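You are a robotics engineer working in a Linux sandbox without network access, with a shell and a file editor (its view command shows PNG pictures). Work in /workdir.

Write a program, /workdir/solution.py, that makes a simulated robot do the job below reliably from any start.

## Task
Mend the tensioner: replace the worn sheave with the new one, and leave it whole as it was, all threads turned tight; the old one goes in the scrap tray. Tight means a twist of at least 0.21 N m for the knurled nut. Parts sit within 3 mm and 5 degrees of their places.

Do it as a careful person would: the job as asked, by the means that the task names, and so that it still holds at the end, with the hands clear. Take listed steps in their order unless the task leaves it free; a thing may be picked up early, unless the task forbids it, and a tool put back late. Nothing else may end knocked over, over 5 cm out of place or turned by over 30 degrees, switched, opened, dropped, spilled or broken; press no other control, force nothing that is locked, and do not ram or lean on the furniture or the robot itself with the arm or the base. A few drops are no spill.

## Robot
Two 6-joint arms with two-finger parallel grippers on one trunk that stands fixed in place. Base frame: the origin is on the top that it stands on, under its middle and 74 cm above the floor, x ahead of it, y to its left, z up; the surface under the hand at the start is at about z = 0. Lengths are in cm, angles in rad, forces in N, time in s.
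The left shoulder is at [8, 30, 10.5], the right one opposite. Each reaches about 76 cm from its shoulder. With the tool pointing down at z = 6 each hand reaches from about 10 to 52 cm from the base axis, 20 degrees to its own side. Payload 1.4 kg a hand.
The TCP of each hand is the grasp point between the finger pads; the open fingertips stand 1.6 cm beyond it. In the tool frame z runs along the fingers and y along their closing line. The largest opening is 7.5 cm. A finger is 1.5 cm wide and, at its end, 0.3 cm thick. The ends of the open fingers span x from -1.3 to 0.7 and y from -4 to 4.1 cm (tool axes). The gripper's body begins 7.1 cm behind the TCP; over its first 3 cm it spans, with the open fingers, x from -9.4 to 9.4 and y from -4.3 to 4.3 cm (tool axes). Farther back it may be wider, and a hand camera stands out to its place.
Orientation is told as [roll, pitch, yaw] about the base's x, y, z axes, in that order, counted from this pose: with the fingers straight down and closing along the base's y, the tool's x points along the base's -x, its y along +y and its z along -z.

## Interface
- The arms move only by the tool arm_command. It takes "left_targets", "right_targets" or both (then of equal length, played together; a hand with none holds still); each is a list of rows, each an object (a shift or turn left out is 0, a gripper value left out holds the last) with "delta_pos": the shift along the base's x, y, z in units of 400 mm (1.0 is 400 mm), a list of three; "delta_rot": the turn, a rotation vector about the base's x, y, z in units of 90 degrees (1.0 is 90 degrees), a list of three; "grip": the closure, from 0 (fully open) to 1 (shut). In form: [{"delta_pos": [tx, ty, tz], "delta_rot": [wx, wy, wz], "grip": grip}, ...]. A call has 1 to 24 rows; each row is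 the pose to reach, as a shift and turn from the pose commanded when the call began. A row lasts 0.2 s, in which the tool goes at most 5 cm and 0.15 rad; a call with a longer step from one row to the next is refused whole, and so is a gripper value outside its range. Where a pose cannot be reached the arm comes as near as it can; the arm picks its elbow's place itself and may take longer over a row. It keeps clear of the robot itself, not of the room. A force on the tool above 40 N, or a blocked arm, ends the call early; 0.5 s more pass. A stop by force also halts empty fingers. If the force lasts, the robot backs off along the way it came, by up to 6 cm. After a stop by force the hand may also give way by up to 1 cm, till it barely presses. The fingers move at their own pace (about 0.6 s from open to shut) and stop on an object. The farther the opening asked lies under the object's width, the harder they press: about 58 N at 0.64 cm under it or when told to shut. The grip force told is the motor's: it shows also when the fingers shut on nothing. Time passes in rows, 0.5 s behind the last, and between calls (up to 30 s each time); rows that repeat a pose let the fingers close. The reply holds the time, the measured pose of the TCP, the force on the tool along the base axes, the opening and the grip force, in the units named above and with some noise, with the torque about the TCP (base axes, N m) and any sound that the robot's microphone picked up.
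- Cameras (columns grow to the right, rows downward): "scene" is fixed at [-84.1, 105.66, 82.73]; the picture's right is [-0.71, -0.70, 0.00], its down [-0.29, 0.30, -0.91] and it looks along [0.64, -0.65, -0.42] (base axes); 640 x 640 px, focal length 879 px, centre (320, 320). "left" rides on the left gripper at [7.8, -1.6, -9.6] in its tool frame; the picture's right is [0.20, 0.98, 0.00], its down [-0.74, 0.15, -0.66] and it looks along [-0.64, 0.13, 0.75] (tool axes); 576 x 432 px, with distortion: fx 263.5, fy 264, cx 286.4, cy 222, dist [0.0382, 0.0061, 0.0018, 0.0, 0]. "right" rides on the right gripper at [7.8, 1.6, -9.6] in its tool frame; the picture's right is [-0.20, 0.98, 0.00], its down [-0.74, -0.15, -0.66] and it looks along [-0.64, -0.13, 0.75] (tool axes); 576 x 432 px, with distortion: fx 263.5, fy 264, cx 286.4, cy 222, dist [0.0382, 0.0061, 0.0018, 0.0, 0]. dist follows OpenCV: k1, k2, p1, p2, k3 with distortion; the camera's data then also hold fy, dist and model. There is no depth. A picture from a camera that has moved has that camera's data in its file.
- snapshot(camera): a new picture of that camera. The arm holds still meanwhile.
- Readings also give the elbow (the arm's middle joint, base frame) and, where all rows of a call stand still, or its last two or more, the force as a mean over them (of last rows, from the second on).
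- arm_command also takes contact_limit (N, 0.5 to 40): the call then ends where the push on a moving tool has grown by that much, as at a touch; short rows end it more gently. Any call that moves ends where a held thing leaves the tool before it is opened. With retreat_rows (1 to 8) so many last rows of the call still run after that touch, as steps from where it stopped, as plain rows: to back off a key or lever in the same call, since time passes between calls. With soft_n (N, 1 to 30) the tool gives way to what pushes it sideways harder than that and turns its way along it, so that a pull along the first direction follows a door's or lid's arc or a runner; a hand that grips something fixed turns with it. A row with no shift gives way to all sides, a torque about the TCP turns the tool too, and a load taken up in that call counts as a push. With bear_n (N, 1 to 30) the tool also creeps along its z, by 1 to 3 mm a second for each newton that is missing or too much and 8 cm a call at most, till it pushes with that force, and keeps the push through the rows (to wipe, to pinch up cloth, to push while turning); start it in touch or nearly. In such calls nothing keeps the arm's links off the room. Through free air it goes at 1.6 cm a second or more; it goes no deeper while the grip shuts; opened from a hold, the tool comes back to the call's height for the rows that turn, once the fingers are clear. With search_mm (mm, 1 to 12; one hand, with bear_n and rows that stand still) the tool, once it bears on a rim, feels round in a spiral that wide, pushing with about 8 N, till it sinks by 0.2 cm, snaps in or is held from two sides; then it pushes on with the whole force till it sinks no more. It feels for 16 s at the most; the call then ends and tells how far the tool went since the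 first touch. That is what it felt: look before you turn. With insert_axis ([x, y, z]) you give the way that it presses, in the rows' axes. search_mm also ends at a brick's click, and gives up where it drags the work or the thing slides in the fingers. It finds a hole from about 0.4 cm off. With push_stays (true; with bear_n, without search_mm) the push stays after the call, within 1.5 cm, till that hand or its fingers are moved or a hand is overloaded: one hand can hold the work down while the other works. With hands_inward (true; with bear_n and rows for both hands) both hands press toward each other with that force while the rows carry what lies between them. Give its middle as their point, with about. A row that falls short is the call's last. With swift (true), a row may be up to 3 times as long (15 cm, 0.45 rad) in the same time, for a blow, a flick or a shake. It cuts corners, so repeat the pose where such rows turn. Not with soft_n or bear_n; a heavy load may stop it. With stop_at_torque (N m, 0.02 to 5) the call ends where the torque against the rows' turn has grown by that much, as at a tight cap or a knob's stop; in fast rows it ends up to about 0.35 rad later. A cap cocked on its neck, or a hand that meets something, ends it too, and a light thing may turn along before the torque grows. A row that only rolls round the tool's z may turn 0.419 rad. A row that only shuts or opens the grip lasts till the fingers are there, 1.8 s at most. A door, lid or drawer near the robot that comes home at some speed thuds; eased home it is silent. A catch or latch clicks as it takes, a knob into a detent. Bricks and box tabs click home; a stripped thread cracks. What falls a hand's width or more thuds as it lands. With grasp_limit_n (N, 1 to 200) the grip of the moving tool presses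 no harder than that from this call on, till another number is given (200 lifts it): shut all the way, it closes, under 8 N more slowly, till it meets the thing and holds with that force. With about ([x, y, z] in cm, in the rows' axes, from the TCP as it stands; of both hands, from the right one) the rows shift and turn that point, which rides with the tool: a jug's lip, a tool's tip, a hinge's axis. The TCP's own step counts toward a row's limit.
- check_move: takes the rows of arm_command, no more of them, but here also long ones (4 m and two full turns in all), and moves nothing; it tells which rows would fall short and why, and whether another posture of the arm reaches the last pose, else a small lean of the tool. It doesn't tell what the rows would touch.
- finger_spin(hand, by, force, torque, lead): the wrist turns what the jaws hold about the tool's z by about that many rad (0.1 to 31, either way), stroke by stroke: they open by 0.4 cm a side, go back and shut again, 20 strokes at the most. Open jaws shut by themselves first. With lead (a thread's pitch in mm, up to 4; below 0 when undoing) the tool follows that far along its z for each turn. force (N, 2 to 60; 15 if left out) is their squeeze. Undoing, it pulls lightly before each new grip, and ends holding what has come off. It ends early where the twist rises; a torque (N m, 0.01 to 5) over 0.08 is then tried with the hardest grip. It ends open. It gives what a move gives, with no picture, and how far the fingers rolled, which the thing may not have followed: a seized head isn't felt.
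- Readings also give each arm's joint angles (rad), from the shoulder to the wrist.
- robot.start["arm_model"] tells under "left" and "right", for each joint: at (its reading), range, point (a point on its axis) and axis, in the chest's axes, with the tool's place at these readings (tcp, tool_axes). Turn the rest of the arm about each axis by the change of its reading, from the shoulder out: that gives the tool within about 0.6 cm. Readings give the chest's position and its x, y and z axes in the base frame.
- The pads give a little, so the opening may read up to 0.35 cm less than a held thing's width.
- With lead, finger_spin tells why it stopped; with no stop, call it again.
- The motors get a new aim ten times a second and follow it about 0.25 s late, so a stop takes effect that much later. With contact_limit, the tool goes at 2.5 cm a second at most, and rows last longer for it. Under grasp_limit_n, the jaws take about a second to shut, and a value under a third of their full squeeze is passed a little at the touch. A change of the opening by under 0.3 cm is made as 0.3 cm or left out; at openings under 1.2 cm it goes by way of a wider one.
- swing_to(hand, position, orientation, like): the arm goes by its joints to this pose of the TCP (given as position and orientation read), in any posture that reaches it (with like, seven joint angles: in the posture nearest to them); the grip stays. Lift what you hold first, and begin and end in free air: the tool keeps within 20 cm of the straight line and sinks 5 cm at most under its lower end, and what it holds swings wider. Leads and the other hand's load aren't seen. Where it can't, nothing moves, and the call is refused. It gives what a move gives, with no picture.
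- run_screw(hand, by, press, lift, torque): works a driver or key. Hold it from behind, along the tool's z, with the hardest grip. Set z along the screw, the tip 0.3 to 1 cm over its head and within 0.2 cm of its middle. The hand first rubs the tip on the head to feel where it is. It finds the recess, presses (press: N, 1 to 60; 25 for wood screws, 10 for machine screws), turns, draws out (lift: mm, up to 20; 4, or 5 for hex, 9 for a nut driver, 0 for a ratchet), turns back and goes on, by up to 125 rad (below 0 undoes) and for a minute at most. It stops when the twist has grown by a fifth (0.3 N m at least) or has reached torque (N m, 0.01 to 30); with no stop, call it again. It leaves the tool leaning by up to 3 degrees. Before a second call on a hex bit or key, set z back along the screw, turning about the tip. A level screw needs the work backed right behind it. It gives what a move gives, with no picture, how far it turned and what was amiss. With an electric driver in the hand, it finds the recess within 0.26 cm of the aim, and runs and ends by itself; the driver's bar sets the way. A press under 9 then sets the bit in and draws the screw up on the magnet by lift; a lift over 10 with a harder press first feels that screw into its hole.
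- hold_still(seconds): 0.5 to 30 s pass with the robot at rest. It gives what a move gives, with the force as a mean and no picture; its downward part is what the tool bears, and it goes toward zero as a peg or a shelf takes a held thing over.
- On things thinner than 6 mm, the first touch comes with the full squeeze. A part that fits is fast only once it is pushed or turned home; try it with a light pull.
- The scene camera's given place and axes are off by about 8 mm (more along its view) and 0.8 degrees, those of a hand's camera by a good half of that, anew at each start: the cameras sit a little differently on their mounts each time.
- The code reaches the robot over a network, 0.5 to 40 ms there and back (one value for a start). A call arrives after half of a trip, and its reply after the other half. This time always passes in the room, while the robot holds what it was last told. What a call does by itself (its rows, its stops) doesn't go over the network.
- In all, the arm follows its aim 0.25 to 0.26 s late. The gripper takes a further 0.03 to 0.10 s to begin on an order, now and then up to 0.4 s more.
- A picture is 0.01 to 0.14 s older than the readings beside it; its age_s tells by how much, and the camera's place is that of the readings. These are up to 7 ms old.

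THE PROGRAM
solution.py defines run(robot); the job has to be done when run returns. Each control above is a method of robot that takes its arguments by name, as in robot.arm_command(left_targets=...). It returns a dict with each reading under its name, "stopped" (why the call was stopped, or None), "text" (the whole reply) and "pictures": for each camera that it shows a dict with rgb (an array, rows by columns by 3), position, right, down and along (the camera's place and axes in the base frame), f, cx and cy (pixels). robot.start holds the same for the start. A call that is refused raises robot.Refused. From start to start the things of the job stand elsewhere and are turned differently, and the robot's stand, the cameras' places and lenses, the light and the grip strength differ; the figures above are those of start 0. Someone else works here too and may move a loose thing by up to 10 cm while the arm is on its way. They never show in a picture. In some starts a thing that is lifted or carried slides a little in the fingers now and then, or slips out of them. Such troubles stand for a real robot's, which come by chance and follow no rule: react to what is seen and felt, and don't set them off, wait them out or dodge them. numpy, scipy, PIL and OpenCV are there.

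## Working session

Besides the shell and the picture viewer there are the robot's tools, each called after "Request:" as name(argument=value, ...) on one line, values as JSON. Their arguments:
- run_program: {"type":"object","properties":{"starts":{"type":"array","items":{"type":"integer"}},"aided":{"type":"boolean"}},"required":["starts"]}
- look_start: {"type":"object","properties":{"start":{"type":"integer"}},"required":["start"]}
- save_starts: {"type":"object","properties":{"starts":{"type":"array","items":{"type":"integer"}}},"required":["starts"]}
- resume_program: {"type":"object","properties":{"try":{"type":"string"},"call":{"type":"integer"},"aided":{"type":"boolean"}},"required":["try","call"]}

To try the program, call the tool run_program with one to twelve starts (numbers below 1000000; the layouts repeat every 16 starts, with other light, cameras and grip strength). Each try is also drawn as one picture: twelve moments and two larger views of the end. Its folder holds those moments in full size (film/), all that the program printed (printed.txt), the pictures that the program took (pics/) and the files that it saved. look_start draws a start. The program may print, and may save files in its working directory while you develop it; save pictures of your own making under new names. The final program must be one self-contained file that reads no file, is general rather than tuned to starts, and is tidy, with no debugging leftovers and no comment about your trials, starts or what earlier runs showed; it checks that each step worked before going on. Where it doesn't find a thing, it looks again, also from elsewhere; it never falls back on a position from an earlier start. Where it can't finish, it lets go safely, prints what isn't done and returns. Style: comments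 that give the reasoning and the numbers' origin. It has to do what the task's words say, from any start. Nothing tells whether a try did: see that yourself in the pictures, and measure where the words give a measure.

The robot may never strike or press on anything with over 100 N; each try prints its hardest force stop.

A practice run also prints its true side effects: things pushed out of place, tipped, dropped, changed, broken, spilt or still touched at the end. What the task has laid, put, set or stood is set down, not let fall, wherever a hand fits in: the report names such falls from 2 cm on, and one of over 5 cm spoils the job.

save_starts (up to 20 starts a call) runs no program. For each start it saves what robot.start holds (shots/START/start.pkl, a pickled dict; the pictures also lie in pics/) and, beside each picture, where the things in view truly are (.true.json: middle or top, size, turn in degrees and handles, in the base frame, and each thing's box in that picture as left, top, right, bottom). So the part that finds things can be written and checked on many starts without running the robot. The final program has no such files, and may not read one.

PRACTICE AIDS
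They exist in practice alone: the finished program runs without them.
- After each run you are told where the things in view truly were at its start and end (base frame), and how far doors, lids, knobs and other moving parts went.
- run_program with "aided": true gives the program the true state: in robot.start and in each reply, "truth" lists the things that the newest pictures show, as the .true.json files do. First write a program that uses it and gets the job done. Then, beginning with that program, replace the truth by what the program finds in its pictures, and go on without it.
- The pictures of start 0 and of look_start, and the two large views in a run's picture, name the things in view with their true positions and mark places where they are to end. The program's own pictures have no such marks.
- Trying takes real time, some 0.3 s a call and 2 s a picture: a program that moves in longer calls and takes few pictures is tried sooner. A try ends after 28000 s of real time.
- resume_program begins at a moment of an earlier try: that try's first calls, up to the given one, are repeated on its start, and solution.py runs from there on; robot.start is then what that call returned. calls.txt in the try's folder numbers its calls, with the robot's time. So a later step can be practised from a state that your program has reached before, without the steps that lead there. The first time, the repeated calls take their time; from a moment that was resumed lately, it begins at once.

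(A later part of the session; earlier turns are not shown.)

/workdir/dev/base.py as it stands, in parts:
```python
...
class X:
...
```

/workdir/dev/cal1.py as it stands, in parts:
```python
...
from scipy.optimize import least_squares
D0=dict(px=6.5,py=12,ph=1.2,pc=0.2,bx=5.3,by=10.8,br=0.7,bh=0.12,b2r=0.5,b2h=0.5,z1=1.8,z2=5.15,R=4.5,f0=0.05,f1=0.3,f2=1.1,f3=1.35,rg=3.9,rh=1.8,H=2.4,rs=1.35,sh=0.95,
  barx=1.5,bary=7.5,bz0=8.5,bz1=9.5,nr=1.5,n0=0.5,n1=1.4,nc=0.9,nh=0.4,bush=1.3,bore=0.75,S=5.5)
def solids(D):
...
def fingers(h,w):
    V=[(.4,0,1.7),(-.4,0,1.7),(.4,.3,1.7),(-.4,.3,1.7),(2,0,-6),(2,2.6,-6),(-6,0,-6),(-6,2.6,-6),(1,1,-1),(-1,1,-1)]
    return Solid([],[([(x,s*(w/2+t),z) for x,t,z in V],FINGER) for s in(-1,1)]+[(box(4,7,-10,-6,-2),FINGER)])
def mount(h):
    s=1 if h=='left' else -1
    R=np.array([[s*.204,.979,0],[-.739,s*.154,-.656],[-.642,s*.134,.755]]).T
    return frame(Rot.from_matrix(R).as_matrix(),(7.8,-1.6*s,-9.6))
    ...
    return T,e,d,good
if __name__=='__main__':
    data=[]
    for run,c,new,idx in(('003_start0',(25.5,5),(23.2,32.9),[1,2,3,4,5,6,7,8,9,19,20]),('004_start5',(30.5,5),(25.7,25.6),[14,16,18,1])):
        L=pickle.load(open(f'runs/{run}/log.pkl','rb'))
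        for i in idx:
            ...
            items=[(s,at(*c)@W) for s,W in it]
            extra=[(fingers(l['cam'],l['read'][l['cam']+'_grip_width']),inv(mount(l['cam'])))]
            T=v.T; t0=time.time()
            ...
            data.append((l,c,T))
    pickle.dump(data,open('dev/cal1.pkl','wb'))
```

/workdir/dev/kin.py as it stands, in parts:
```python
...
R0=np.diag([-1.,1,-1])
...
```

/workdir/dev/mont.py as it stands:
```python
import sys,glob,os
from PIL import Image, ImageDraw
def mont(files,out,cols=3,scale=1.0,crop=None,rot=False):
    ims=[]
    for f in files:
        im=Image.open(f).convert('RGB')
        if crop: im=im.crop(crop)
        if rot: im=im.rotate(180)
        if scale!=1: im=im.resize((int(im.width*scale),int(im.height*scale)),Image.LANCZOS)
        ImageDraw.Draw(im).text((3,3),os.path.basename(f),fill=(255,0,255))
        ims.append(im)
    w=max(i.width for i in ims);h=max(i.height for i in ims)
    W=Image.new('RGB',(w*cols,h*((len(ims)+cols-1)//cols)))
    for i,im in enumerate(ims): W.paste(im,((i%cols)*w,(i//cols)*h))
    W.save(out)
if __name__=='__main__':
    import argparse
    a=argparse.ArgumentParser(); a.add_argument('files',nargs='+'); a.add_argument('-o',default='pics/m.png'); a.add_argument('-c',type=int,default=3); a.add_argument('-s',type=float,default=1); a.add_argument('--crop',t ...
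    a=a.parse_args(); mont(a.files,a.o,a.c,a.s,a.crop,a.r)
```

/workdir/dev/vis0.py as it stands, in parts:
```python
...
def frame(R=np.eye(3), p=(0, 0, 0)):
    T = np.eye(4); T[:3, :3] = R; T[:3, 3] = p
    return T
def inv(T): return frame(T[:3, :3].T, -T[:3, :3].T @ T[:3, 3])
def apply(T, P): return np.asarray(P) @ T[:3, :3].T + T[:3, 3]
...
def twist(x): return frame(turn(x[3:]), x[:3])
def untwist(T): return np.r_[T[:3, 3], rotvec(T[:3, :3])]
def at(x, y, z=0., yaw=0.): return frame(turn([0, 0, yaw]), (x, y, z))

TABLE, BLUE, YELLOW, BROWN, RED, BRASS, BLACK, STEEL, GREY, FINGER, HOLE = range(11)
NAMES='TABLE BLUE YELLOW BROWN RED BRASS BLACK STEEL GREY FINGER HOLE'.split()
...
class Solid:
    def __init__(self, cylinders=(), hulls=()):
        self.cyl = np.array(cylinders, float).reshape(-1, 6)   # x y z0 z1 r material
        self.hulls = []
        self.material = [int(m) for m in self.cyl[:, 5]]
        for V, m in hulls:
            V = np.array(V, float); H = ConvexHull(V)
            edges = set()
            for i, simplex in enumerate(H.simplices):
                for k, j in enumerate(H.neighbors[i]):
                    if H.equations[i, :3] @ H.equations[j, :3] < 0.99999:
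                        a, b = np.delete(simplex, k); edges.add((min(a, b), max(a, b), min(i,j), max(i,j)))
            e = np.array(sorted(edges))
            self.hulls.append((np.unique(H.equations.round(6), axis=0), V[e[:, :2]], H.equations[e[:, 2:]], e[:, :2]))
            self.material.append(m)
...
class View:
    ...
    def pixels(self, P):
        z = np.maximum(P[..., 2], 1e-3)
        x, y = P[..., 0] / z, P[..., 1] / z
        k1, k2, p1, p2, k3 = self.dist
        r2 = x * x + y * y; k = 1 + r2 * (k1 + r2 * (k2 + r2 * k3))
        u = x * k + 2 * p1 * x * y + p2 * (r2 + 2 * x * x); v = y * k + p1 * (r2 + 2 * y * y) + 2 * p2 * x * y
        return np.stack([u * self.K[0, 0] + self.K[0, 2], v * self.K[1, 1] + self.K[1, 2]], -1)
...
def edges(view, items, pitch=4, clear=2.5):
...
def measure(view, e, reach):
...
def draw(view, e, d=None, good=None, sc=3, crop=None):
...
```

View /workdir/pics/m.png

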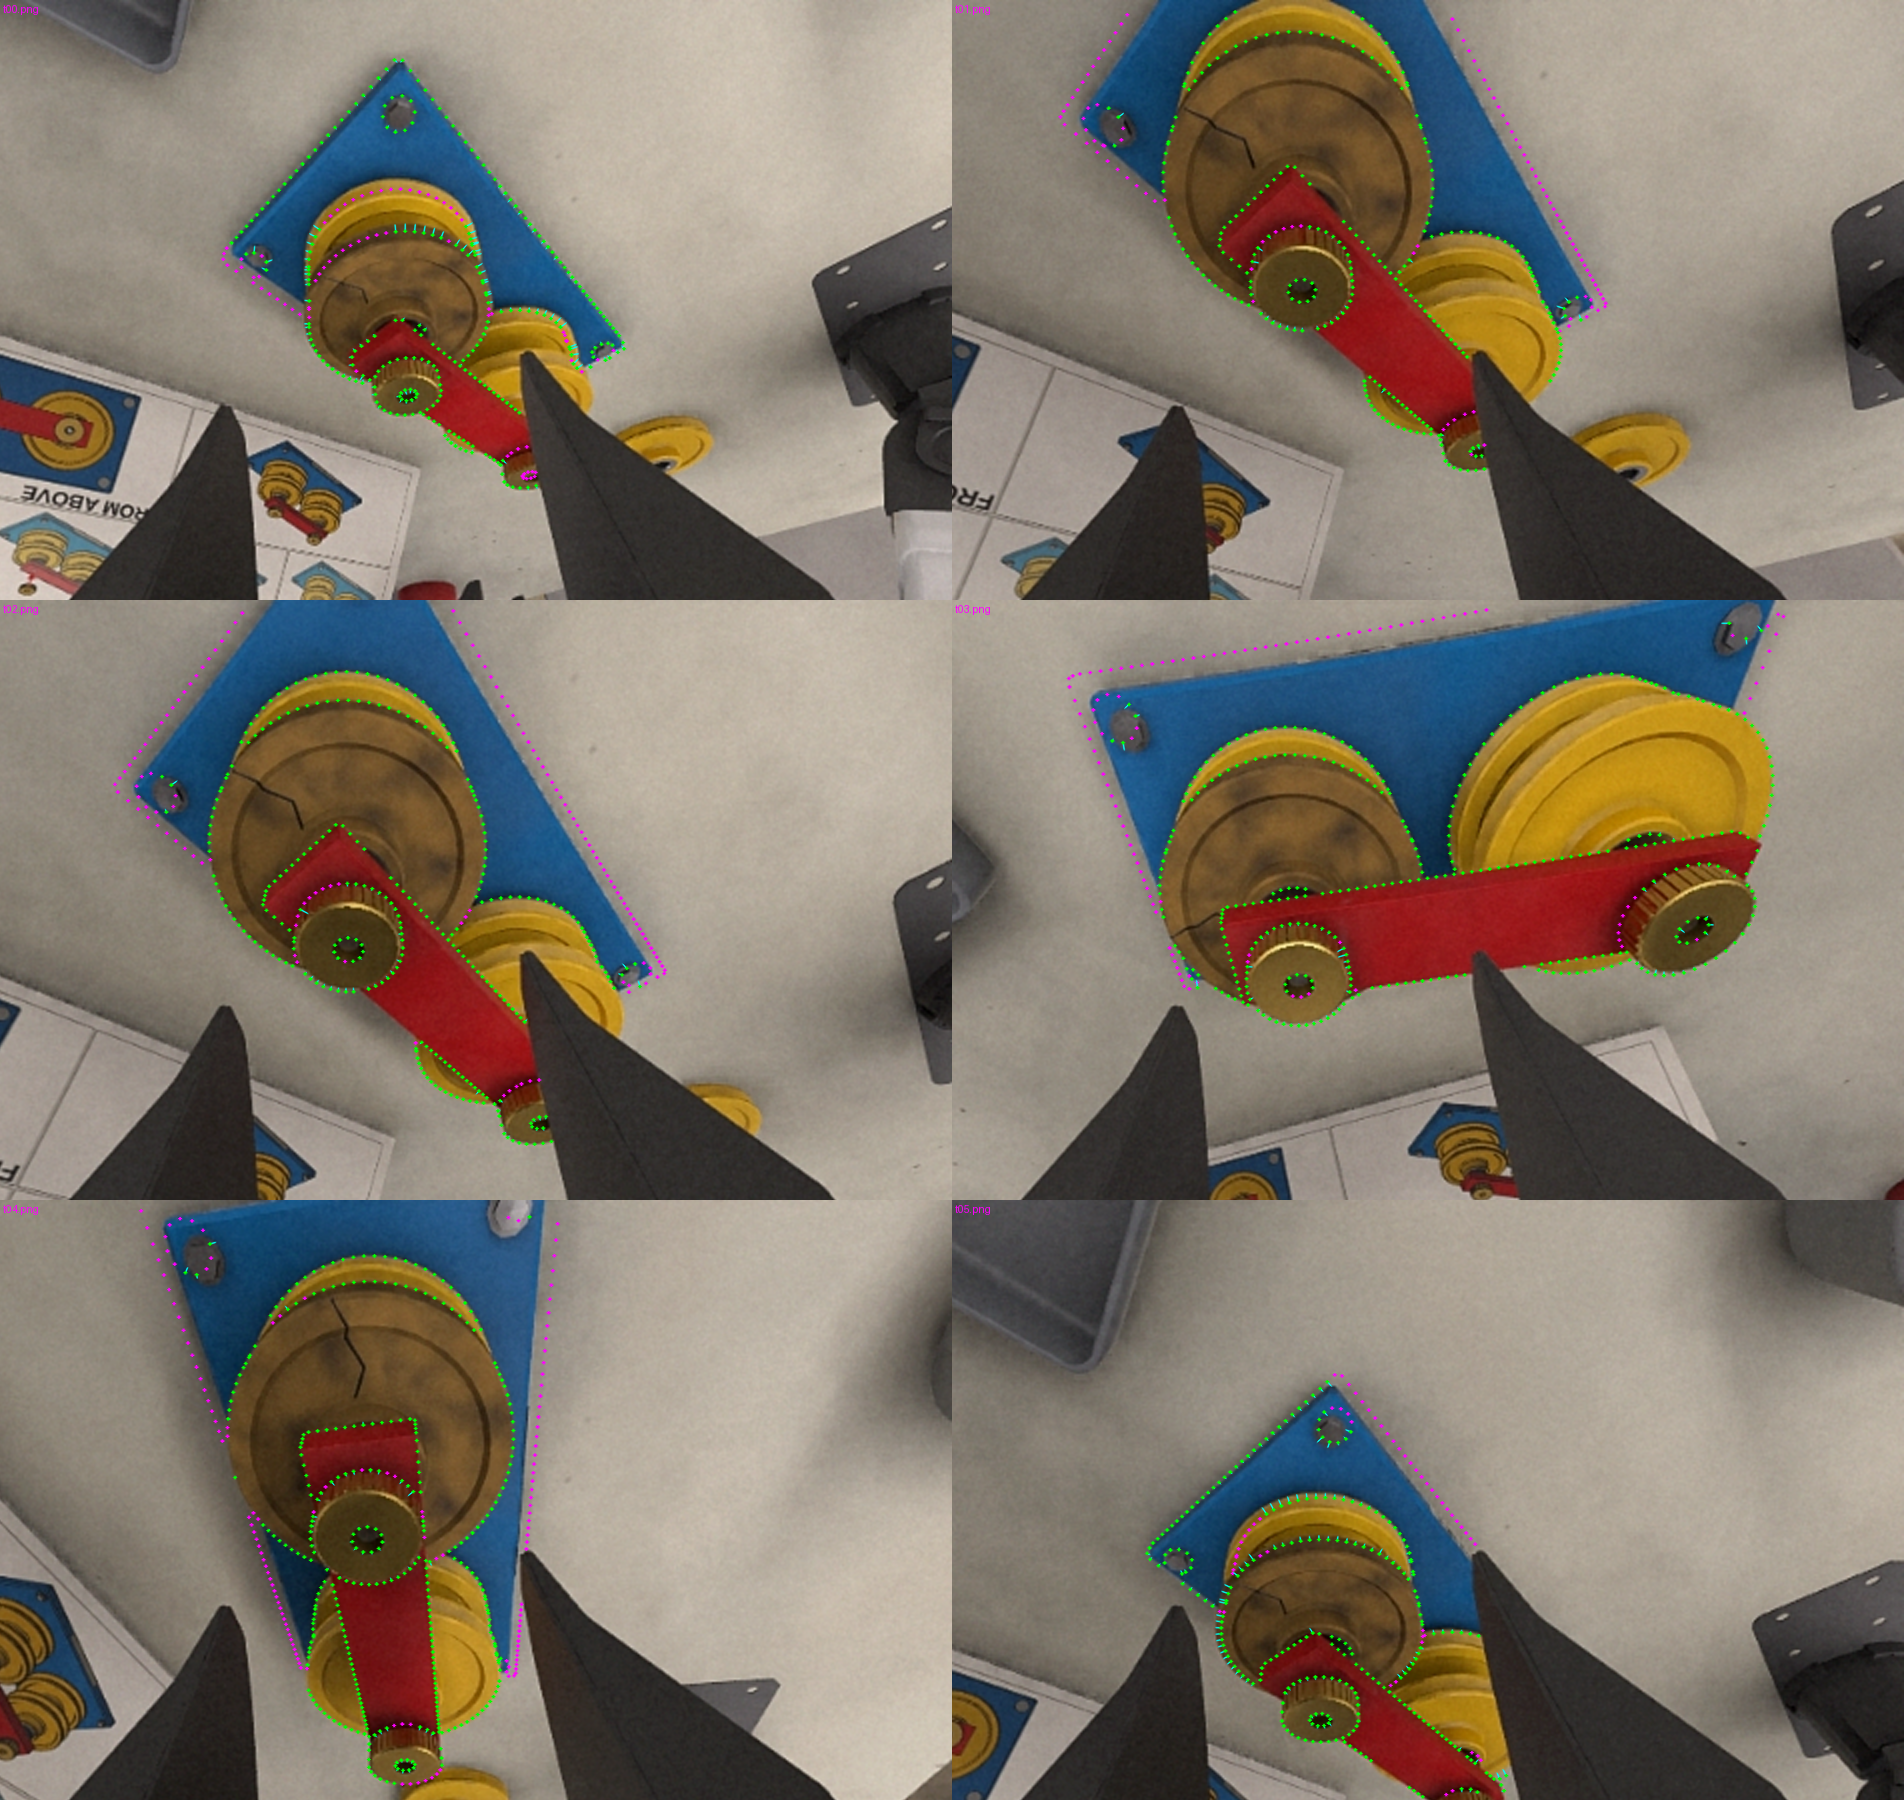

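```bash
cd /workdir && sed -i 's/px=6.5,py=12,ph=1.2,pc=0.2,bx=5.3,by=10.8,br=0.7/px=6.0,py=11.5,ph=1.2,pc=0.2,bx=4.9,by=10.4,br=0.65/' dev/cal1.py && sed -i 's/self.hulls.append((np.unique/self.verts.append(V); self.hulls.append((np.unique/; s/        self.hulls = \[\]/        self.hulls = []; self.verts=[]/' dev/vis0.py && python3 dev/cal1.py && cat > dev/cal2.py <<'EOF'
import sys; sys.path.insert(0,'dev')
from cal1 import *
def relocate(items0,items,e):
    out=np.zeros_like(e['L'])
    for j,((s0,W0),(s,W)) in enumerate(zip(items0,items)):
        k=np.where(e['owner']==j)[0]
        if not len(k): continue
        G=e['tag'][k]; i=G[:,0].astype(int); L=e['L'][k].copy(); nc=len(s.cyl)
        c=i<nc
        if c.any():
            a,b=s0.cyl[i[c]],s.cyl[i[c]]
            L[c,:2]=b[:,:2]+(L[c,:2]-a[:,:2])/a[:,4:5]*b[:,4:5]; L[c,2]=b[:,2]+G[c,3]*(b[:,3]-b[:,2])
        for hi,V in enumerate(s.verts):
            c=i==nc+hi
            L[c]=V[G[c,1].astype(int)]*(1-G[c,3:])+V[G[c,2].astype(int)]*G[c,3:]
        out[k]=apply(W,L)
    return out
if __name__=='__main__':
    data=pickle.load(open('dev/cal1.pkl','rb'))
    V=[View(l['pic']) for l,c,T in data]; Ts=[T for l,c,T in data]
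    D=dict(D0); free=[k for k in D if k not in('S','R','z1','bush','bore','rg')]
    for rnd,reach in enumerate((4,3,2,2)):
        it0,_=solids(D); E=[]
        for (l,c,_),v,T in zip(data,V,Ts):
            extra=[(fingers(l['cam'],l['read'][l['cam']+'_grip_width']),inv(mount(l['cam'])))]
            e=edges(v,[(s,inv(T)@at(*c)@W) for s,W in it0]+extra,pitch=2); k=(e['owner']<len(it0))&(e['outer']!=FINGER); e={a:b[k] for a,b in e.items()}
            d,good=measure(v,e,reach); e['t']=e['uv']+e['n']*d[:,None]; E.append({a:b[good] for a,b in e.items()})
        def res1(i,it,T): 
            e=E[i]; return ((V[i].pixels(apply(inv(T)@at(*data[i][1]),relocate(it0,it,e)))-e['t'])*e['n']).sum(1)
        for gn in range(3):
            it,_=solids(D); r0=[res1(i,it,Ts[i]) for i in range(len(V))]; N=sum(map(len,r0)); o=np.cumsum([0]+list(map(len,r0)))
            J=np.zeros((N,len(free)+6*len(V)))
            for j,k in enumerate(free):
                it2,_=solids({**D,k:D[k]+1e-4}); J[:,j]=np.concatenate([res1(i,it2,Ts[i])-r0[i] for i in range(len(V))])/1e-4
            for i in range(len(V)):
                for j in range(6): J[o[i]:o[i+1],len(free)+6*i+j]=(res1(i,it,Ts[i]@twist(np.eye(6)[j]*1e-5))-r0[i])/1e-5
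            r=np.concatenate(r0); w=1/(1+(r/0.4)**2)
            H=J.T@(J*w[:,None]); g=J.T@(w*r); n=len(free)
            H[:n,:n]+=np.eye(n)*25; g[:n]+=25*np.array([D[k]-D0[k] for k in free])
            x=-np.linalg.solve(H,g)
            for j,k in enumerate(free): D[k]+=x[j]
            Ts=[T@twist(x[n+6*i:n+6*i+6]) for i,T in enumerate(Ts)]
        sd=np.sqrt(np.diag(np.linalg.inv(H)))*0.4
        print(rnd,N,np.median(abs(r)))
    for j,k in enumerate(free): print(k,round(D[k],3),round(sd[j],3),end=' | ')
    print()
    for i in range(len(V)):
        e=E[i]; print(i,np.median(abs(r0[i])).round(2),untwist(inv(V[i].T)@Ts[i]).round(3))
    mi=np.concatenate([e['inner'] for e in E]); mo=np.concatenate([e['outer'] for e in E])
    for a in range(11):
        for b in range(11):
            k=(mi==a)&(mo==b)
            if k.sum()>20: print(NAMES[a],NAMES[b],k.sum(),np.median(r[k]).round(2),(1.48*np.median(abs(r[k]-np.median(r[k])))).round(2))
    pickle.dump((D,Ts),open('dev/cal2.pkl','wb'))
EOF
time python3 dev/cal2.py
```

```text
003_start0 1 0.59 -19 -7 0.07 344 331 0.29 [-0.029 -0.255 -0.139 -0.026  0.059 -0.039] 0.26 0.1
003_start0 2 0.54 -17 -5 0.07 374 355 0.21 [-0.169 -0.369  0.133 -0.03   0.059 -0.037] 0.2 0.11
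003_start0 3 0.51 -17 -5 0.07 411 390 0.19 [-0.141 -0.373  0.218 -0.031  0.06  -0.04 ] 0.21 0.12
003_start0 4 0.36 -13 9 0.03 458 437 0.4 [-0.557 -0.636 -0.448 -0.006  0.074 -0.031] 0.21 0.11
003_start0 5 0.4 -11 -9 0.07 479 456 0.21 [-0.146 -0.001  0.647 -0.029  0.048 -0.048] 0.22 0.11
003_start0 6 0.68 -17 -5 0.03 306 297 0.28 [-0.051 -0.288  0.109 -0.026  0.065 -0.044] 0.18 0.1
003_start0 7 0.49 -19 -7 0.07 431 405 0.39 [-0.131 -0.071 -0.165 -0.022  0.063 -0.046] 0.23 0.11
003_start0 8 0.38 -19 -7 0.07 516 439 0.51 [-0.043 -0.063 -0.303 -0.026  0.068 -0.05 ] 0.19 0.11
003_start0 9 0.46 -19 -5 0.07 250 246 0.3 [-0.199 -0.28  -0.199 -0.03   0.067 -0.041] 0.19 0.1
003_start0 19 0.39 7 -13 0.0 382 368 0.37 [-0.347 -0.038  0.237 -0.043 -0.     0.008] 0.19 0.11
003_start0 20 0.5 5 -13 0.0 336 322 0.53 [-0.338  0.046  0.133 -0.038  0.     0.007] 0.2 0.11
004_start5 14 0.47 -9 -15 -0.03 357 331 0.34 [ 1.373  0.061 -0.356 -0.05  -0.009  0.009] 0.19 0.11
004_start5 16 0.34 -13 -15 0.0 398 354 0.35 [ 1.338  0.186 -0.382 -0.047 -0.004  0.006] 0.24 0.11
004_start5 18 0.29 -13 -15 0.0 356 271 0.32 [ 1.149  0.043 -0.382 -0.052  0.008 -0.   ] 0.23 0.1
004_start5 1 0.35 -9 15 -0.03 208 200 0.42 [ 1.149  0.365 -0.647  0.08   0.004  0.015] 0.17 0.1
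0 10267 0.17202354041134307
1 10287 0.15881230407435318
2 10262 0.15700944827013186
3 10264 0.1568710362600671
px 5.974 0.002 | py 11.477 0.002 | ph 1.05 0.007 | pc 0.201 0.009 | bx 4.9 0.003 | by 10.406 0.003 | br 0.651 0.003 | bh 0.097 0.012 | b2r 0.461 0.012 | b2h 0.38 0.015 | z2 5.118 0.004 | f0 -0.079 0.005 | f1 0.115 0.016 | f2 0.928 0.013 | f3 1.112 0.007 | rh 1.772 0.013 | H 2.211 0.008 | rs 1.341 0.005 | sh 0.927 0.034 | barx 1.486 0.001 | bary 7.49 0.002 | bz0 8.355 0.006 | bz1 9.31 0.006 | nr 1.45 0.002 | n0 0.53 0.005 | n1 1.374 0.004 | nc 0.786 0.013 | nh 0.426 0.002 | 
0 0.12 [-0.068 -0.451  0.124 -0.026  0.061 -0.039]
1 0.13 [-0.188 -0.54   0.33  -0.029  0.059 -0.037]
2 0.15 [-0.15  -0.486  0.434 -0.029  0.061 -0.04 ]
3 0.16 [-0.575 -0.727 -0.232 -0.003  0.075 -0.032]
4 0.15 [-0.146 -0.133  0.852 -0.028  0.048 -0.048]
5 0.12 [-0.051 -0.425  0.373 -0.027  0.065 -0.042]
6 0.13 [-0.187 -0.321  0.075 -0.024  0.065 -0.045]
7 0.19 [-0.13  -0.21  -0.015 -0.024  0.07  -0.047]
8 0.12 [-0.125 -0.542  0.08  -0.034  0.067 -0.041]
9 0.24 [-0.333 -0.143  0.445 -0.04  -0.     0.007]
10 0.26 [-0.331 -0.072  0.372 -0.037 -0.     0.007]
11 0.15 [ 1.246 -0.189 -0.116 -0.053 -0.006  0.009]
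12 0.15 [ 1.193 -0.052 -0.182 -0.049 -0.002  0.007]
13 0.18 [ 1.093  0.032 -0.211 -0.048  0.004  0.006]
14 0.16 [ 1.015  0.219 -0.441  0.08   0.006  0.015]
BLUE TABLE 2280 0.01 0.21
YELLOW TABLE 601 0.11 0.26
YELLOW BLUE 1724 -0.06 0.2
BROWN TABLE 556 0.01 0.17
BROWN BLUE 327 0.02 0.17
BROWN YELLOW 576 0.05 0.29
RED TABLE 570 0.07 0.14
RED YELLOW 631 0.02 0.18
RED BROWN 449 -0.06 0.2
RED BLACK 222 -0.1 0.15
BRASS TABLE 576 0.03 0.33
BRASS BROWN 27 0.23 0.51
BRASS RED 637 0.04 0.4
BLACK YELLOW 64 0.09 0.43
BLACK BROWN 124 -0.03 0.38
STEEL TABLE 35 0.03 0.44
STEEL BLUE 556 0.02 0.29
HOLE BRASS 266 0.0 0.66
real	0m5.033s
user	0m6.370s
sys	0m0.091s
```

Request:
save_starts(starts=[16,17,18,19,20,21,22,23,24,25,26,27,28,29,30,31,32,33,34,35])

```text
shots/16: start.pkl, pics/000_scene.true.json, pics/000_right.true.json, pics/000_left.true.json
shots/17: start.pkl, pics/000_scene.true.json, pics/000_right.true.json, pics/000_left.true.json
shots/18: start.pkl, pics/000_scene.true.json, pics/000_right.true.json, pics/000_left.true.json
shots/19: start.pkl, pics/000_scene.true.json, pics/000_right.true.json, pics/000_left.true.json
shots/20: start.pkl, pics/000_scene.true.json, pics/000_right.true.json, pics/000_left.true.json
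shots/21: start.pkl, pics/000_scene.true.json, pics/000_right.true.json, pics/000_left.true.json
shots/22: start.pkl, pics/000_scene.true.json, pics/000_right.true.json, pics/000_left.true.json
shots/23: start.pkl, pics/000_scene.true.json, pics/000_right.true.json, pics/000_left.true.json
shots/24: start.pkl, pics/000_scene.true.json, pics/000_right.true.json, pics/000_left.true.json
shots/25: start.pkl, pics/000_scene.true.json, pics/000_right.true.json, pics/000_left.true.json
shots/26: start.pkl, pics/000_scene.true.json, pics/000_right.true.json, pics/000_left.true.json
shots/27: start.pkl, pics/000_scene.true.json, pics/000_right.true.json, pics/000_left.true.json
shots/28: start.pkl, pics/000_scene.true.json, pics/000_right.true.json, pics/000_left.true.json
shots/29: start.pkl, pics/000_scene.true.json, pics/000_right.true.json, pics/000_left.true.json
shots/30: start.pkl, pics/000_scene.true.json, pics/000_right.true.json, pics/000_left.true.json
shots/31: start.pkl, pics/000_scene.true.json, pics/000_right.true.json, pics/000_left.true.json
shots/32: start.pkl, pics/000_scene.true.json, pics/000_right.true.json, pics/000_left.true.json
shots/33: start.pkl, pics/000_scene.true.json, pics/000_right.true.json, pics/000_left.true.json
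shots/34: start.pkl, pics/000_scene.true.json, pics/000_right.true.json, pics/000_left.true.json
shots/35: start.pkl, pics/000_scene.true.json, pics/000_right.true.json, pics/000_left.true.json
```

Request:
save_starts(starts=[36,37,38,39,40,41,42,43,44,45,46,47,48,49,50,51,52,53,54,55])

```text
shots/36: start.pkl, pics/000_scene.true.json, pics/000_right.true.json, pics/000_left.true.json
shots/37: start.pkl, pics/000_scene.true.json, pics/000_right.true.json, pics/000_left.true.json
shots/38: start.pkl, pics/000_scene.true.json, pics/000_right.true.json, pics/000_left.true.json
shots/39: start.pkl, pics/000_scene.true.json, pics/000_right.true.json, pics/000_left.true.json
shots/40: start.pkl, pics/000_scene.true.json, pics/000_right.true.json, pics/000_left.true.json
shots/41: start.pkl, pics/000_scene.true.json, pics/000_right.true.json, pics/000_left.true.json
shots/42: start.pkl, pics/000_scene.true.json, pics/000_right.true.json, pics/000_left.true.json
shots/43: start.pkl, pics/000_scene.true.json, pics/000_right.true.json, pics/000_left.true.json
shots/44: start.pkl, pics/000_scene.true.json, pics/000_right.true.json, pics/000_left.true.json
shots/45: start.pkl, pics/000_scene.true.json, pics/000_right.true.json, pics/000_left.true.json
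shots/46: start.pkl, pics/000_scene.true.json, pics/000_right.true.json, pics/000_left.true.json
shots/47: start.pkl, pics/000_scene.true.json, pics/000_right.true.json, pics/000_left.true.json
shots/48: start.pkl, pics/000_scene.true.json, pics/000_right.true.json, pics/000_left.true.json
shots/49: start.pkl, pics/000_scene.true.json, pics/000_right.true.json, pics/000_left.true.json
shots/50: start.pkl, pics/000_scene.true.json, pics/000_right.true.json, pics/000_left.true.json
shots/51: start.pkl, pics/000_scene.true.json, pics/000_right.true.json, pics/000_left.true.json
shots/52: start.pkl, pics/000_scene.true.json, pics/000_right.true.json, pics/000_left.true.json
shots/53: start.pkl, pics/000_scene.true.json, pics/000_right.true.json, pics/000_left.true.json
shots/54: start.pkl, pics/000_scene.true.json, pics/000_right.true.json, pics/000_left.true.json
shots/55: start.pkl, pics/000_scene.true.json, pics/000_right.true.json, pics/000_left.true.json
```

Request:
save_starts(starts=[56,57,58,59,60,61,62,63,64,65,66,67,68,69,70,71,72,73,74,75])

```text
shots/56: start.pkl, pics/000_scene.true.json, pics/000_right.true.json, pics/000_left.true.json
shots/57: start.pkl, pics/000_scene.true.json, pics/000_right.true.json, pics/000_left.true.json
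shots/58: start.pkl, pics/000_scene.true.json, pics/000_right.true.json, pics/000_left.true.json
shots/59: start.pkl, pics/000_scene.true.json, pics/000_right.true.json, pics/000_left.true.json
shots/60: start.pkl, pics/000_scene.true.json, pics/000_right.true.json, pics/000_left.true.json
shots/61: start.pkl, pics/000_scene.true.json, pics/000_right.true.json, pics/000_left.true.json
shots/62: start.pkl, pics/000_scene.true.json, pics/000_right.true.json, pics/000_left.true.json
shots/63: start.pkl, pics/000_scene.true.json, pics/000_right.true.json, pics/000_left.true.json
shots/64: start.pkl, pics/000_scene.true.json, pics/000_right.true.json, pics/000_left.true.json
shots/65: start.pkl, pics/000_scene.true.json, pics/000_right.true.json, pics/000_left.true.json
shots/66: start.pkl, pics/000_scene.true.json, pics/000_right.true.json, pics/000_left.true.json
shots/67: start.pkl, pics/000_scene.true.json, pics/000_right.true.json, pics/000_left.true.json
shots/68: start.pkl, pics/000_scene.true.json, pics/000_right.true.json, pics/000_left.true.json
shots/69: start.pkl, pics/000_scene.true.json, pics/000_right.true.json, pics/000_left.true.json
shots/70: start.pkl, pics/000_scene.true.json, pics/000_right.true.json, pics/000_left.true.json
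shots/71: start.pkl, pics/000_scene.true.json, pics/000_right.true.json, pics/000_left.true.json
shots/72: start.pkl, pics/000_scene.true.json, pics/000_right.true.json, pics/000_left.true.json
shots/73: start.pkl, pics/000_scene.true.json, pics/000_right.true.json, pics/000_left.true.json
shots/74: start.pkl, pics/000_scene.true.json, pics/000_right.true.json, pics/000_left.true.json
shots/75: start.pkl, pics/000_scene.true.json, pics/000_right.true.json, pics/000_left.true.json
```

```bash
cd /workdir && cat > dev/tri.py <<'EOF'
import sys; sys.path.insert(0,'dev')
from cal1 import *
from kin import R0
L=pickle.load(open('runs/004_start5/log.pkl','rb'))
v=View(L[0]['pic'])
# nominal mount from readings
import glob
for h in('left','right'):
    Ms=[]
    for s in range(16):
        d=pickle.load(open(f'shots/{s}/start.pkl','rb'))
        Tt=frame(Rot.from_euler('xyz',d[h+'_orientation']).as_matrix()@R0,d[h+'_position'])
        Ms.append(inv(Tt)@View(d['pictures'][h]).T)
    print(h,np.mean(Ms,0).round(4),np.std(Ms,0).max())
M=mount('right')
def ray(uv):
    x=cv2.undistortPoints(np.array([[uv]],float),v.K,v.dist)[0,0]; return M[:3,:3]@np.r_[x,1]
def tri(a,b,s,w1=7.49,w2=3.0):
    o1=M[:3,3]-[0,s*w1/2,0]; o2=M[:3,3]-[0,s*w2/2,0]; d1,d2=ray(a),ray(b)
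    t=np.linalg.lstsq(np.c_[d1,-d2],o2-o1,rcond=None)[0]; return ((o1+t[0]*d1+o2+t[1]*d2)/2).round(2)
print(tri((362,167),(317,175),1),tri((521,299),(426,307),1),tri((437,305),(356,316),1),tri((213,194),(254,186),-1))
def onplane(uv,y):
    d=ray(uv); return (M[:3,3]+d*(y-M[1,3])/d[1]).round(2)
for uv in((221,208),(227,260),(232,330)): print(onplane(uv,-3.745))
EOF
python3 dev/tri.py; python3 dev/mont.py runs/004_start5/pics/0{04,27}_right.png --crop 150 150 540 350 -s 3.5 -c 1 -o pics/m.png
```

```text
left [[ 2.0280e-01 -7.3880e-01 -6.4270e-01  7.8258e+00]
 [ 9.7920e-01  1.5290e-01  1.3330e-01 -1.6071e+00]
 [-2.0000e-04 -6.5640e-01  7.5440e-01 -9.6341e+00]
 [ 0.0000e+00  0.0000e+00  0.0000e+00  1.0000e+00]] 0.04223063920600176
right [[-2.0290e-01 -7.3880e-01 -6.4270e-01  7.8258e+00]
 [ 9.7920e-01 -1.5320e-01 -1.3300e-01  1.6337e+00]
 [-2.0000e-04 -6.5630e-01  7.5450e-01 -9.6561e+00]
 [ 0.0000e+00  0.0000e+00  0.0000e+00  1.0000e+00]] 0.027390908941924013
[0.61 0.2  2.13] [ 0.66  2.48 -5.62] [ 0.37  0.63 -5.48] [ 0.76 -0.07  1.87]
[-0.22 -3.75  1.86]
[-2.18 -3.75 -0.2 ]
[-4.33 -3.75 -3.  ]
```

View /workdir/pics/m.png

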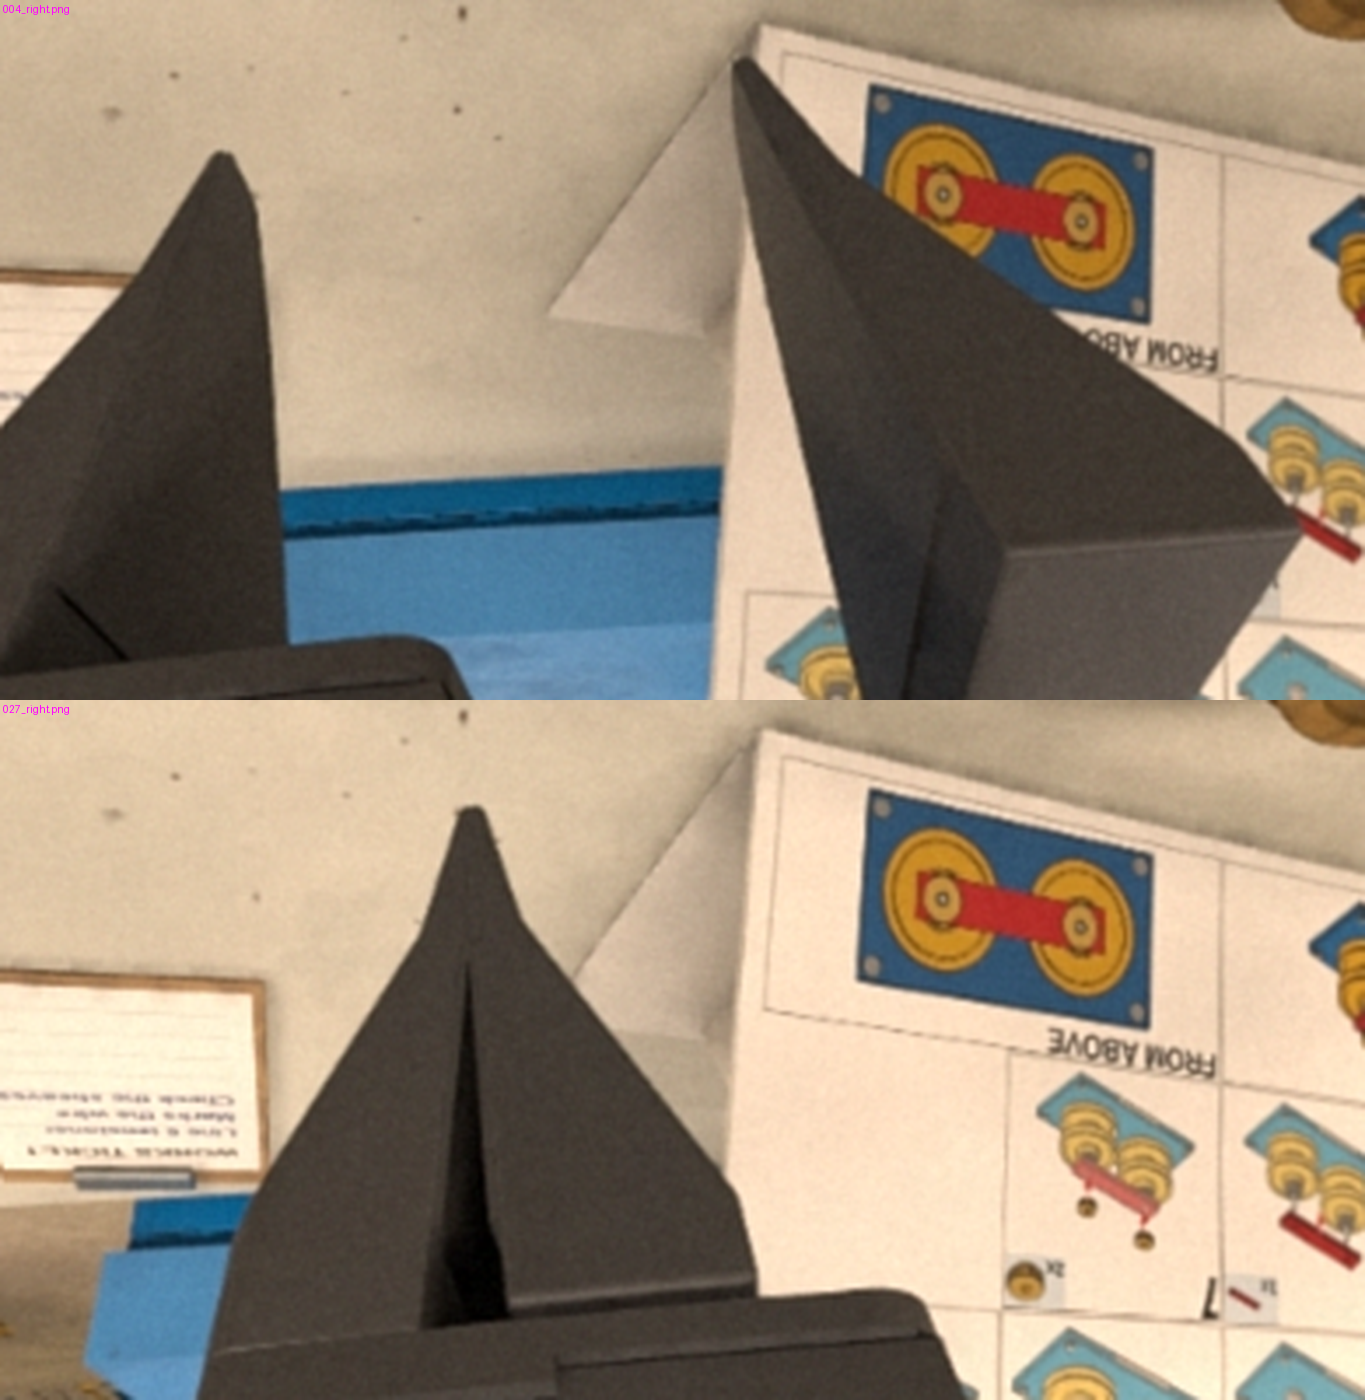

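```bash
cd /workdir && cat > dev/cal3.py <<'EOF'
import sys; sys.path.insert(0,'dev')
from cal2 import *
F0=dict(z0=1.65,z0f=1.6,z1=-0.4,z3=-4.6,z4=-5.6,xn0=.45,xn1=.5,xn3=.5,xn4=.5,t0=.15,t1=.5,t3=2.2,t4=2.45,xf0=-.3,xf1=-2.2,xf2=-3.8,xf3=-5.8,i0=0,i1=0.0,i2=.0,i3=0.0,g=0)
def finger(F,w):
    g=type('d',(),F); z2=-2.5; a=(z2-g.z1)/(g.z3-g.z1)
    S=[[(g.xn0,g.i0,g.z0),(g.xn0,g.t0,g.z0),(g.xf0,g.i0,g.z0f),(g.xf0,g.t0,g.z0f)],
       [(g.xn1,g.i1,g.z1),(g.xn1,g.t1,g.z1),(g.xf1,g.i1,g.z1),(g.xf1,g.i1+.3,g.z1)],
       [(g.xn1+a*(g.xn3-g.xn1),g.i2+.2,z2),(g.xn1+a*(g.xn3-g.xn1),g.t1+a*(g.t3-g.t1),z2),(g.xf2,g.i2,z2),(g.xf2,g.i2+.5,z2)],
       [(g.xn3,g.i3+.4,g.z3),(g.xn3,g.t3,g.z3),(g.xf3,g.i3,g.z3),(g.xf3,g.i3+1,g.z3)],
       [(g.xn4,.6,g.z4),(g.xn4,g.t4,g.z4),(-6,.6,g.z4),(-6,2,g.z4)]]
    hulls=[([(x,s*(w/2+t),z) for x,t,z in S[i]+S[i+1]],FINGER) for s in(-1,1) for i in range(4)]
    return Solid([],hulls+[(box(3.2,7.2,-9,-5.6,-2.6),FINGER)])
def mount(h):
    s=1 if h=='left' else -1
    R=np.array([[s*.2029,.9792,0],[-.7388,s*.153,-.6564],[-.6427,s*.1332,.7545]]).T
    return frame(Rot.from_matrix(R).as_matrix(),(7.826,-1.62*s,-9.645))
def fedges(v,fs,M,pitch=4):
    e=edges(v,[(fs,inv(M))],pitch); k=(e['tag'][:,0]<8)&(e['L'][:,2]>np.where(e['L'][:,0]<-1,-2.6,-4.3)); return {a:b[k] for a,b in e.items()}
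if __name__=='__main__':
    obs=[]
    for s in range(76):
        d=pickle.load(open(f'shots/{s}/start.pkl','rb'))
        for h in('left','right'): obs.append(((s,h),d['pictures'][h],d[h+'_grip_width']))
    for run,s in(('003_start0',0),('004_start5',5)):
        for l in pickle.load(open(f'runs/{run}/log.pkl','rb'))[:16]:
            if l['cam']!='scene' and l['read'][l['cam']+'_grip_width']<7: obs+=[((s,l['cam']),l['pic'],l['read'][l['cam']+'_grip_width'])]*2
    keys=sorted({o[0] for o in obs}); X={k:np.zeros(6) for k in keys}
    V=[View(o[1]) for o in obs]
    for v in V: v.rgb=v.rgb.astype(np.float16)
    F=dict(F0); free=[k for k in F if k not in('g','z4','xn4','t4')]
    prior=1/np.array([.25]*3+[.0045]*3)**2*0.5**2*10
    for rnd,reach in enumerate((20,12,8,5,3,2,2)):
        FS={}; E=[]
        for (k,p,w),v in zip(obs,V):
            w=round(w,2)
            if w not in FS: FS[w]=finger(F,w)
            e=fedges(v,FS[w],mount(k[1])@twist(X[k]))
            v.rgb=v.rgb.astype(np.float32); d,good=measure(v,e,reach); 
            if rnd==6 and len(E) in(0,1,11,155,165,175): cv2.imwrite(f'pics/f{len(E):03d}.png',draw(v,e,d,good,2,(60,130,540,380)))
            v.rgb=v.rgb.astype(np.float16)
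            e['t']=e['uv']+e['n']*d[:,None]; E.append({a:b[good] for a,b in e.items()})
        def res1(i,S,x):
            e=E[i]; k,p,w=obs[i]; w=round(w,2)
            return ((V[i].pixels(apply(inv(mount(k[1])@twist(x)),relocate([(FS[w],np.eye(4))],[(S[w],np.eye(4))],e)))-e['t'])*e['n']).sum(1)
        for gn in range(2):
            S={w:finger(F,w) for w in FS}; Sd=[{w:finger({**F,k:F[k]+1e-4},w) for w in FS} for k in free]
            n=len(free); H=np.zeros((n+6*len(keys),)*2); g=np.zeros(len(H)); rs=[]
            for i,(k,p,w) in enumerate(obs):
                r=res1(i,S,X[k]); rs.append(r)
                J=np.array([(res1(i,s,X[k])-r)/1e-4 for s in Sd]+[(res1(i,S,X[k]+np.eye(6)[j]*1e-5)-r)/1e-5 for j in range(6)]).T
                wt=1/(1+(r/(reach/4))**2); idx=np.r_[np.arange(n),n+6*keys.index(k)+np.arange(6)]
                H[np.ix_(idx,idx)]+=J.T@(J*wt[:,None]); g[idx]+=J.T@(wt*r)
            lam=1e5 if rnd<1 else 30
            H[:n,:n]+=np.eye(n)*lam; g[:n]+=lam*np.array([F[k]-F0[k] for k in free])
            for j,k in enumerate(keys):
                s=slice(n+6*j,n+6*j+6); H[s,s]+=np.diag(prior); g[s]+=prior*X[k]
            x=-np.linalg.solve(H,g)
            for j,k in enumerate(free): F[k]+=x[j]
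            for j,k in enumerate(keys): X[k]=X[k]+x[n+6*j:n+6*j+6]
        r=np.concatenate(rs); print(rnd,len(r),np.median(abs(r)),flush=True)
    print({k:round(float(a),3) for k,a in F.items()})
    for h in('left','right'):
        A=np.array([X[k] for k in keys if k[1]==h]); print(h,A.mean(0).round(4),A.std(0).round(4))
    print(np.array([np.median(abs(r)) for r in rs]).round(2)); print([len(r) for r in rs])
    for k in keys[:12]: print(k,X[k].round(3))
    pickle.dump((F,X),open('dev/cal3.pkl','wb'))
EOF
time python3 dev/cal3.py; python3 dev/mont.py pics/f???.png -c 2 -o pics/m.png
```

```text
0 20568 0.6249330142720058
1 21781 0.250555691861626
2 21558 0.1743293555777278
3 21581 0.1513230220051007
4 21526 0.1431104708549435
5 21608 0.13878099454164408
6 21602 0.13686490945574997
{'z0': 1.496, 'z0f': 1.468, 'z1': -1.202, 'z3': -4.878, 'z4': -5.6, 'xn0': 0.618, 'xn1': 0.626, 'xn3': 0.654, 'xn4': 0.5, 't0': 0.266, 't1': 0.738, 't3': 2.245, 't4': 2.45, 'xf0': -0.587, 'xf1': -2.885, 'xf2': -4.105, 'xf3': -5.787, 'i0': -0.009, 'i1': 0.057, 'i2': 0.166, 'i3': 0.055, 'g': 0.0}
left [ 0.0648 -0.0413  0.0173  0.      0.0007  0.0008] [0.2618 0.2842 0.612  0.0016 0.0017 0.0029]
right [-0.0133  0.0424 -0.0065 -0.0001  0.0003  0.0007] [0.2308 0.2429 0.4653 0.0015 0.0016 0.0033]
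[0.15 0.1  0.13 0.15 0.11 0.1  0.12 0.18 0.13 0.19 0.14 0.11 0.22 0.16
 0.1  0.17 0.23 0.13 0.21 0.1  0.13 0.1  0.14 0.14 0.11 0.09 0.19 0.1
 0.09 0.1  0.1  0.17 0.1  0.11 0.12 0.08 0.1  0.16 0.13 0.15 0.1  0.12
 0.15 0.09 0.13 0.21 0.27 0.09 0.1  0.16 0.12 0.13 0.1  0.22 0.16 0.15
 0.18 0.1  0.16 0.07 0.09 0.17 0.1  0.09 0.1  0.14 0.14 0.11 0.14 0.2
 0.1  0.2  0.14 0.14 0.09 0.15 0.15 0.12 0.15 0.17 0.09 0.13 0.12 0.12
 0.12 0.12 0.15 0.18 0.13 0.15 0.12 0.1  0.11 0.11 0.11 0.14 0.14 0.17
 0.11 0.14 0.13 0.12 0.11 0.1  0.13 0.12 0.1  0.09 0.12 0.11 0.11 0.12
 0.13 0.18 0.17 0.14 0.17 0.11 0.12 0.12 0.13 0.11 0.09 0.19 0.1  0.09
 0.11 0.11 0.13 0.17 0.11 0.26 0.17 0.13 0.08 0.14 0.14 0.07 0.13 0.13
 0.25 0.1  0.27 0.13 0.1  0.23 0.13 0.08 0.12 0.22 0.24 0.17 0.1  0.1
 0.19 0.19 1.99 1.99 0.18 0.18 0.19 0.19 0.12 0.12 0.12 0.12 0.1  0.1
 0.12 0.12 0.38 0.38 0.38 0.38 1.91 1.91 1.88 1.88]
[122, 124, 138, 127, 127, 122, 121, 122, 119, 113, 116, 122, 114, 103, 116, 133, 114, 112, 106, 127, 122, 126, 123, 129, 130, 122, 122, 123, 128, 123, 119, 122, 118, 127, 129, 116, 114, 125, 124, 121, 134, 130, 134, 122, 132, 111, 124, 125, 120, 115, 109, 125, 128, 117, 127, 133, 120, 129, 131, 130, 118, 124, 124, 124, 114, 121, 119, 116, 121, 116, 113, 117, 123, 123, 122, 123, 132, 123, 133, 114, 131, 127, 111, 129, 125, 117, 125, 124, 126, 129, 123, 119, 127, 125, 122, 114, 124, 123, 131, 120, 122, 124, 115, 112, 127, 127, 128, 124, 116, 115, 122, 136, 123, 120, 112, 113, 123, 122, 123, 129, 128, 123, 127, 125, 122, 125, 119, 129, 128, 123, 137, 127, 130, 125, 116, 111, 120, 124, 131, 123, 120, 110, 133, 130, 123, 121, 126, 122, 128, 119, 122, 131, 131, 131, 135, 135, 68, 68, 125, 125, 118, 118, 127, 127, 120, 120, 126, 126, 116, 116, 135, 135, 130, 130, 72, 72, 68, 68]
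(0, 'left') [0.21  0.337 0.265 0.002 0.    0.002]
(0, 'right') [-0.041 -0.066 -0.086  0.001  0.001  0.004]
(1, 'left') [ 1.03e-01  1.15e-01  1.13e+00 -1.00e-03  2.00e-03  5.00e-03]
(1, 'right') [-0.115  0.305  0.647 -0.002  0.001  0.003]
(2, 'left') [ 0.02   0.457  0.26  -0.001 -0.001 -0.002]
(2, 'right') [-0.295 -0.022 -0.382 -0.001 -0.002 -0.002]
(3, 'left') [ 0.115 -0.065 -0.249 -0.001  0.002  0.001]
(3, 'right') [ 0.366 -0.698 -0.12   0.     0.    -0.003]
(4, 'left') [ 0.335 -0.245 -0.063  0.     0.001 -0.003]
(4, 'right') [ 2.890e-01 -2.710e-01 -1.024e+00  3.000e-03  1.000e-03  2.000e-03]
(5, 'left') [ 0.275 -0.433 -0.666 -0.003  0.001  0.001]
(5, 'right') [-0.018  0.322 -0.27  -0.005  0.     0.   ]
real	0m35.176s
user	0m34.150s
sys	0m1.058s
```

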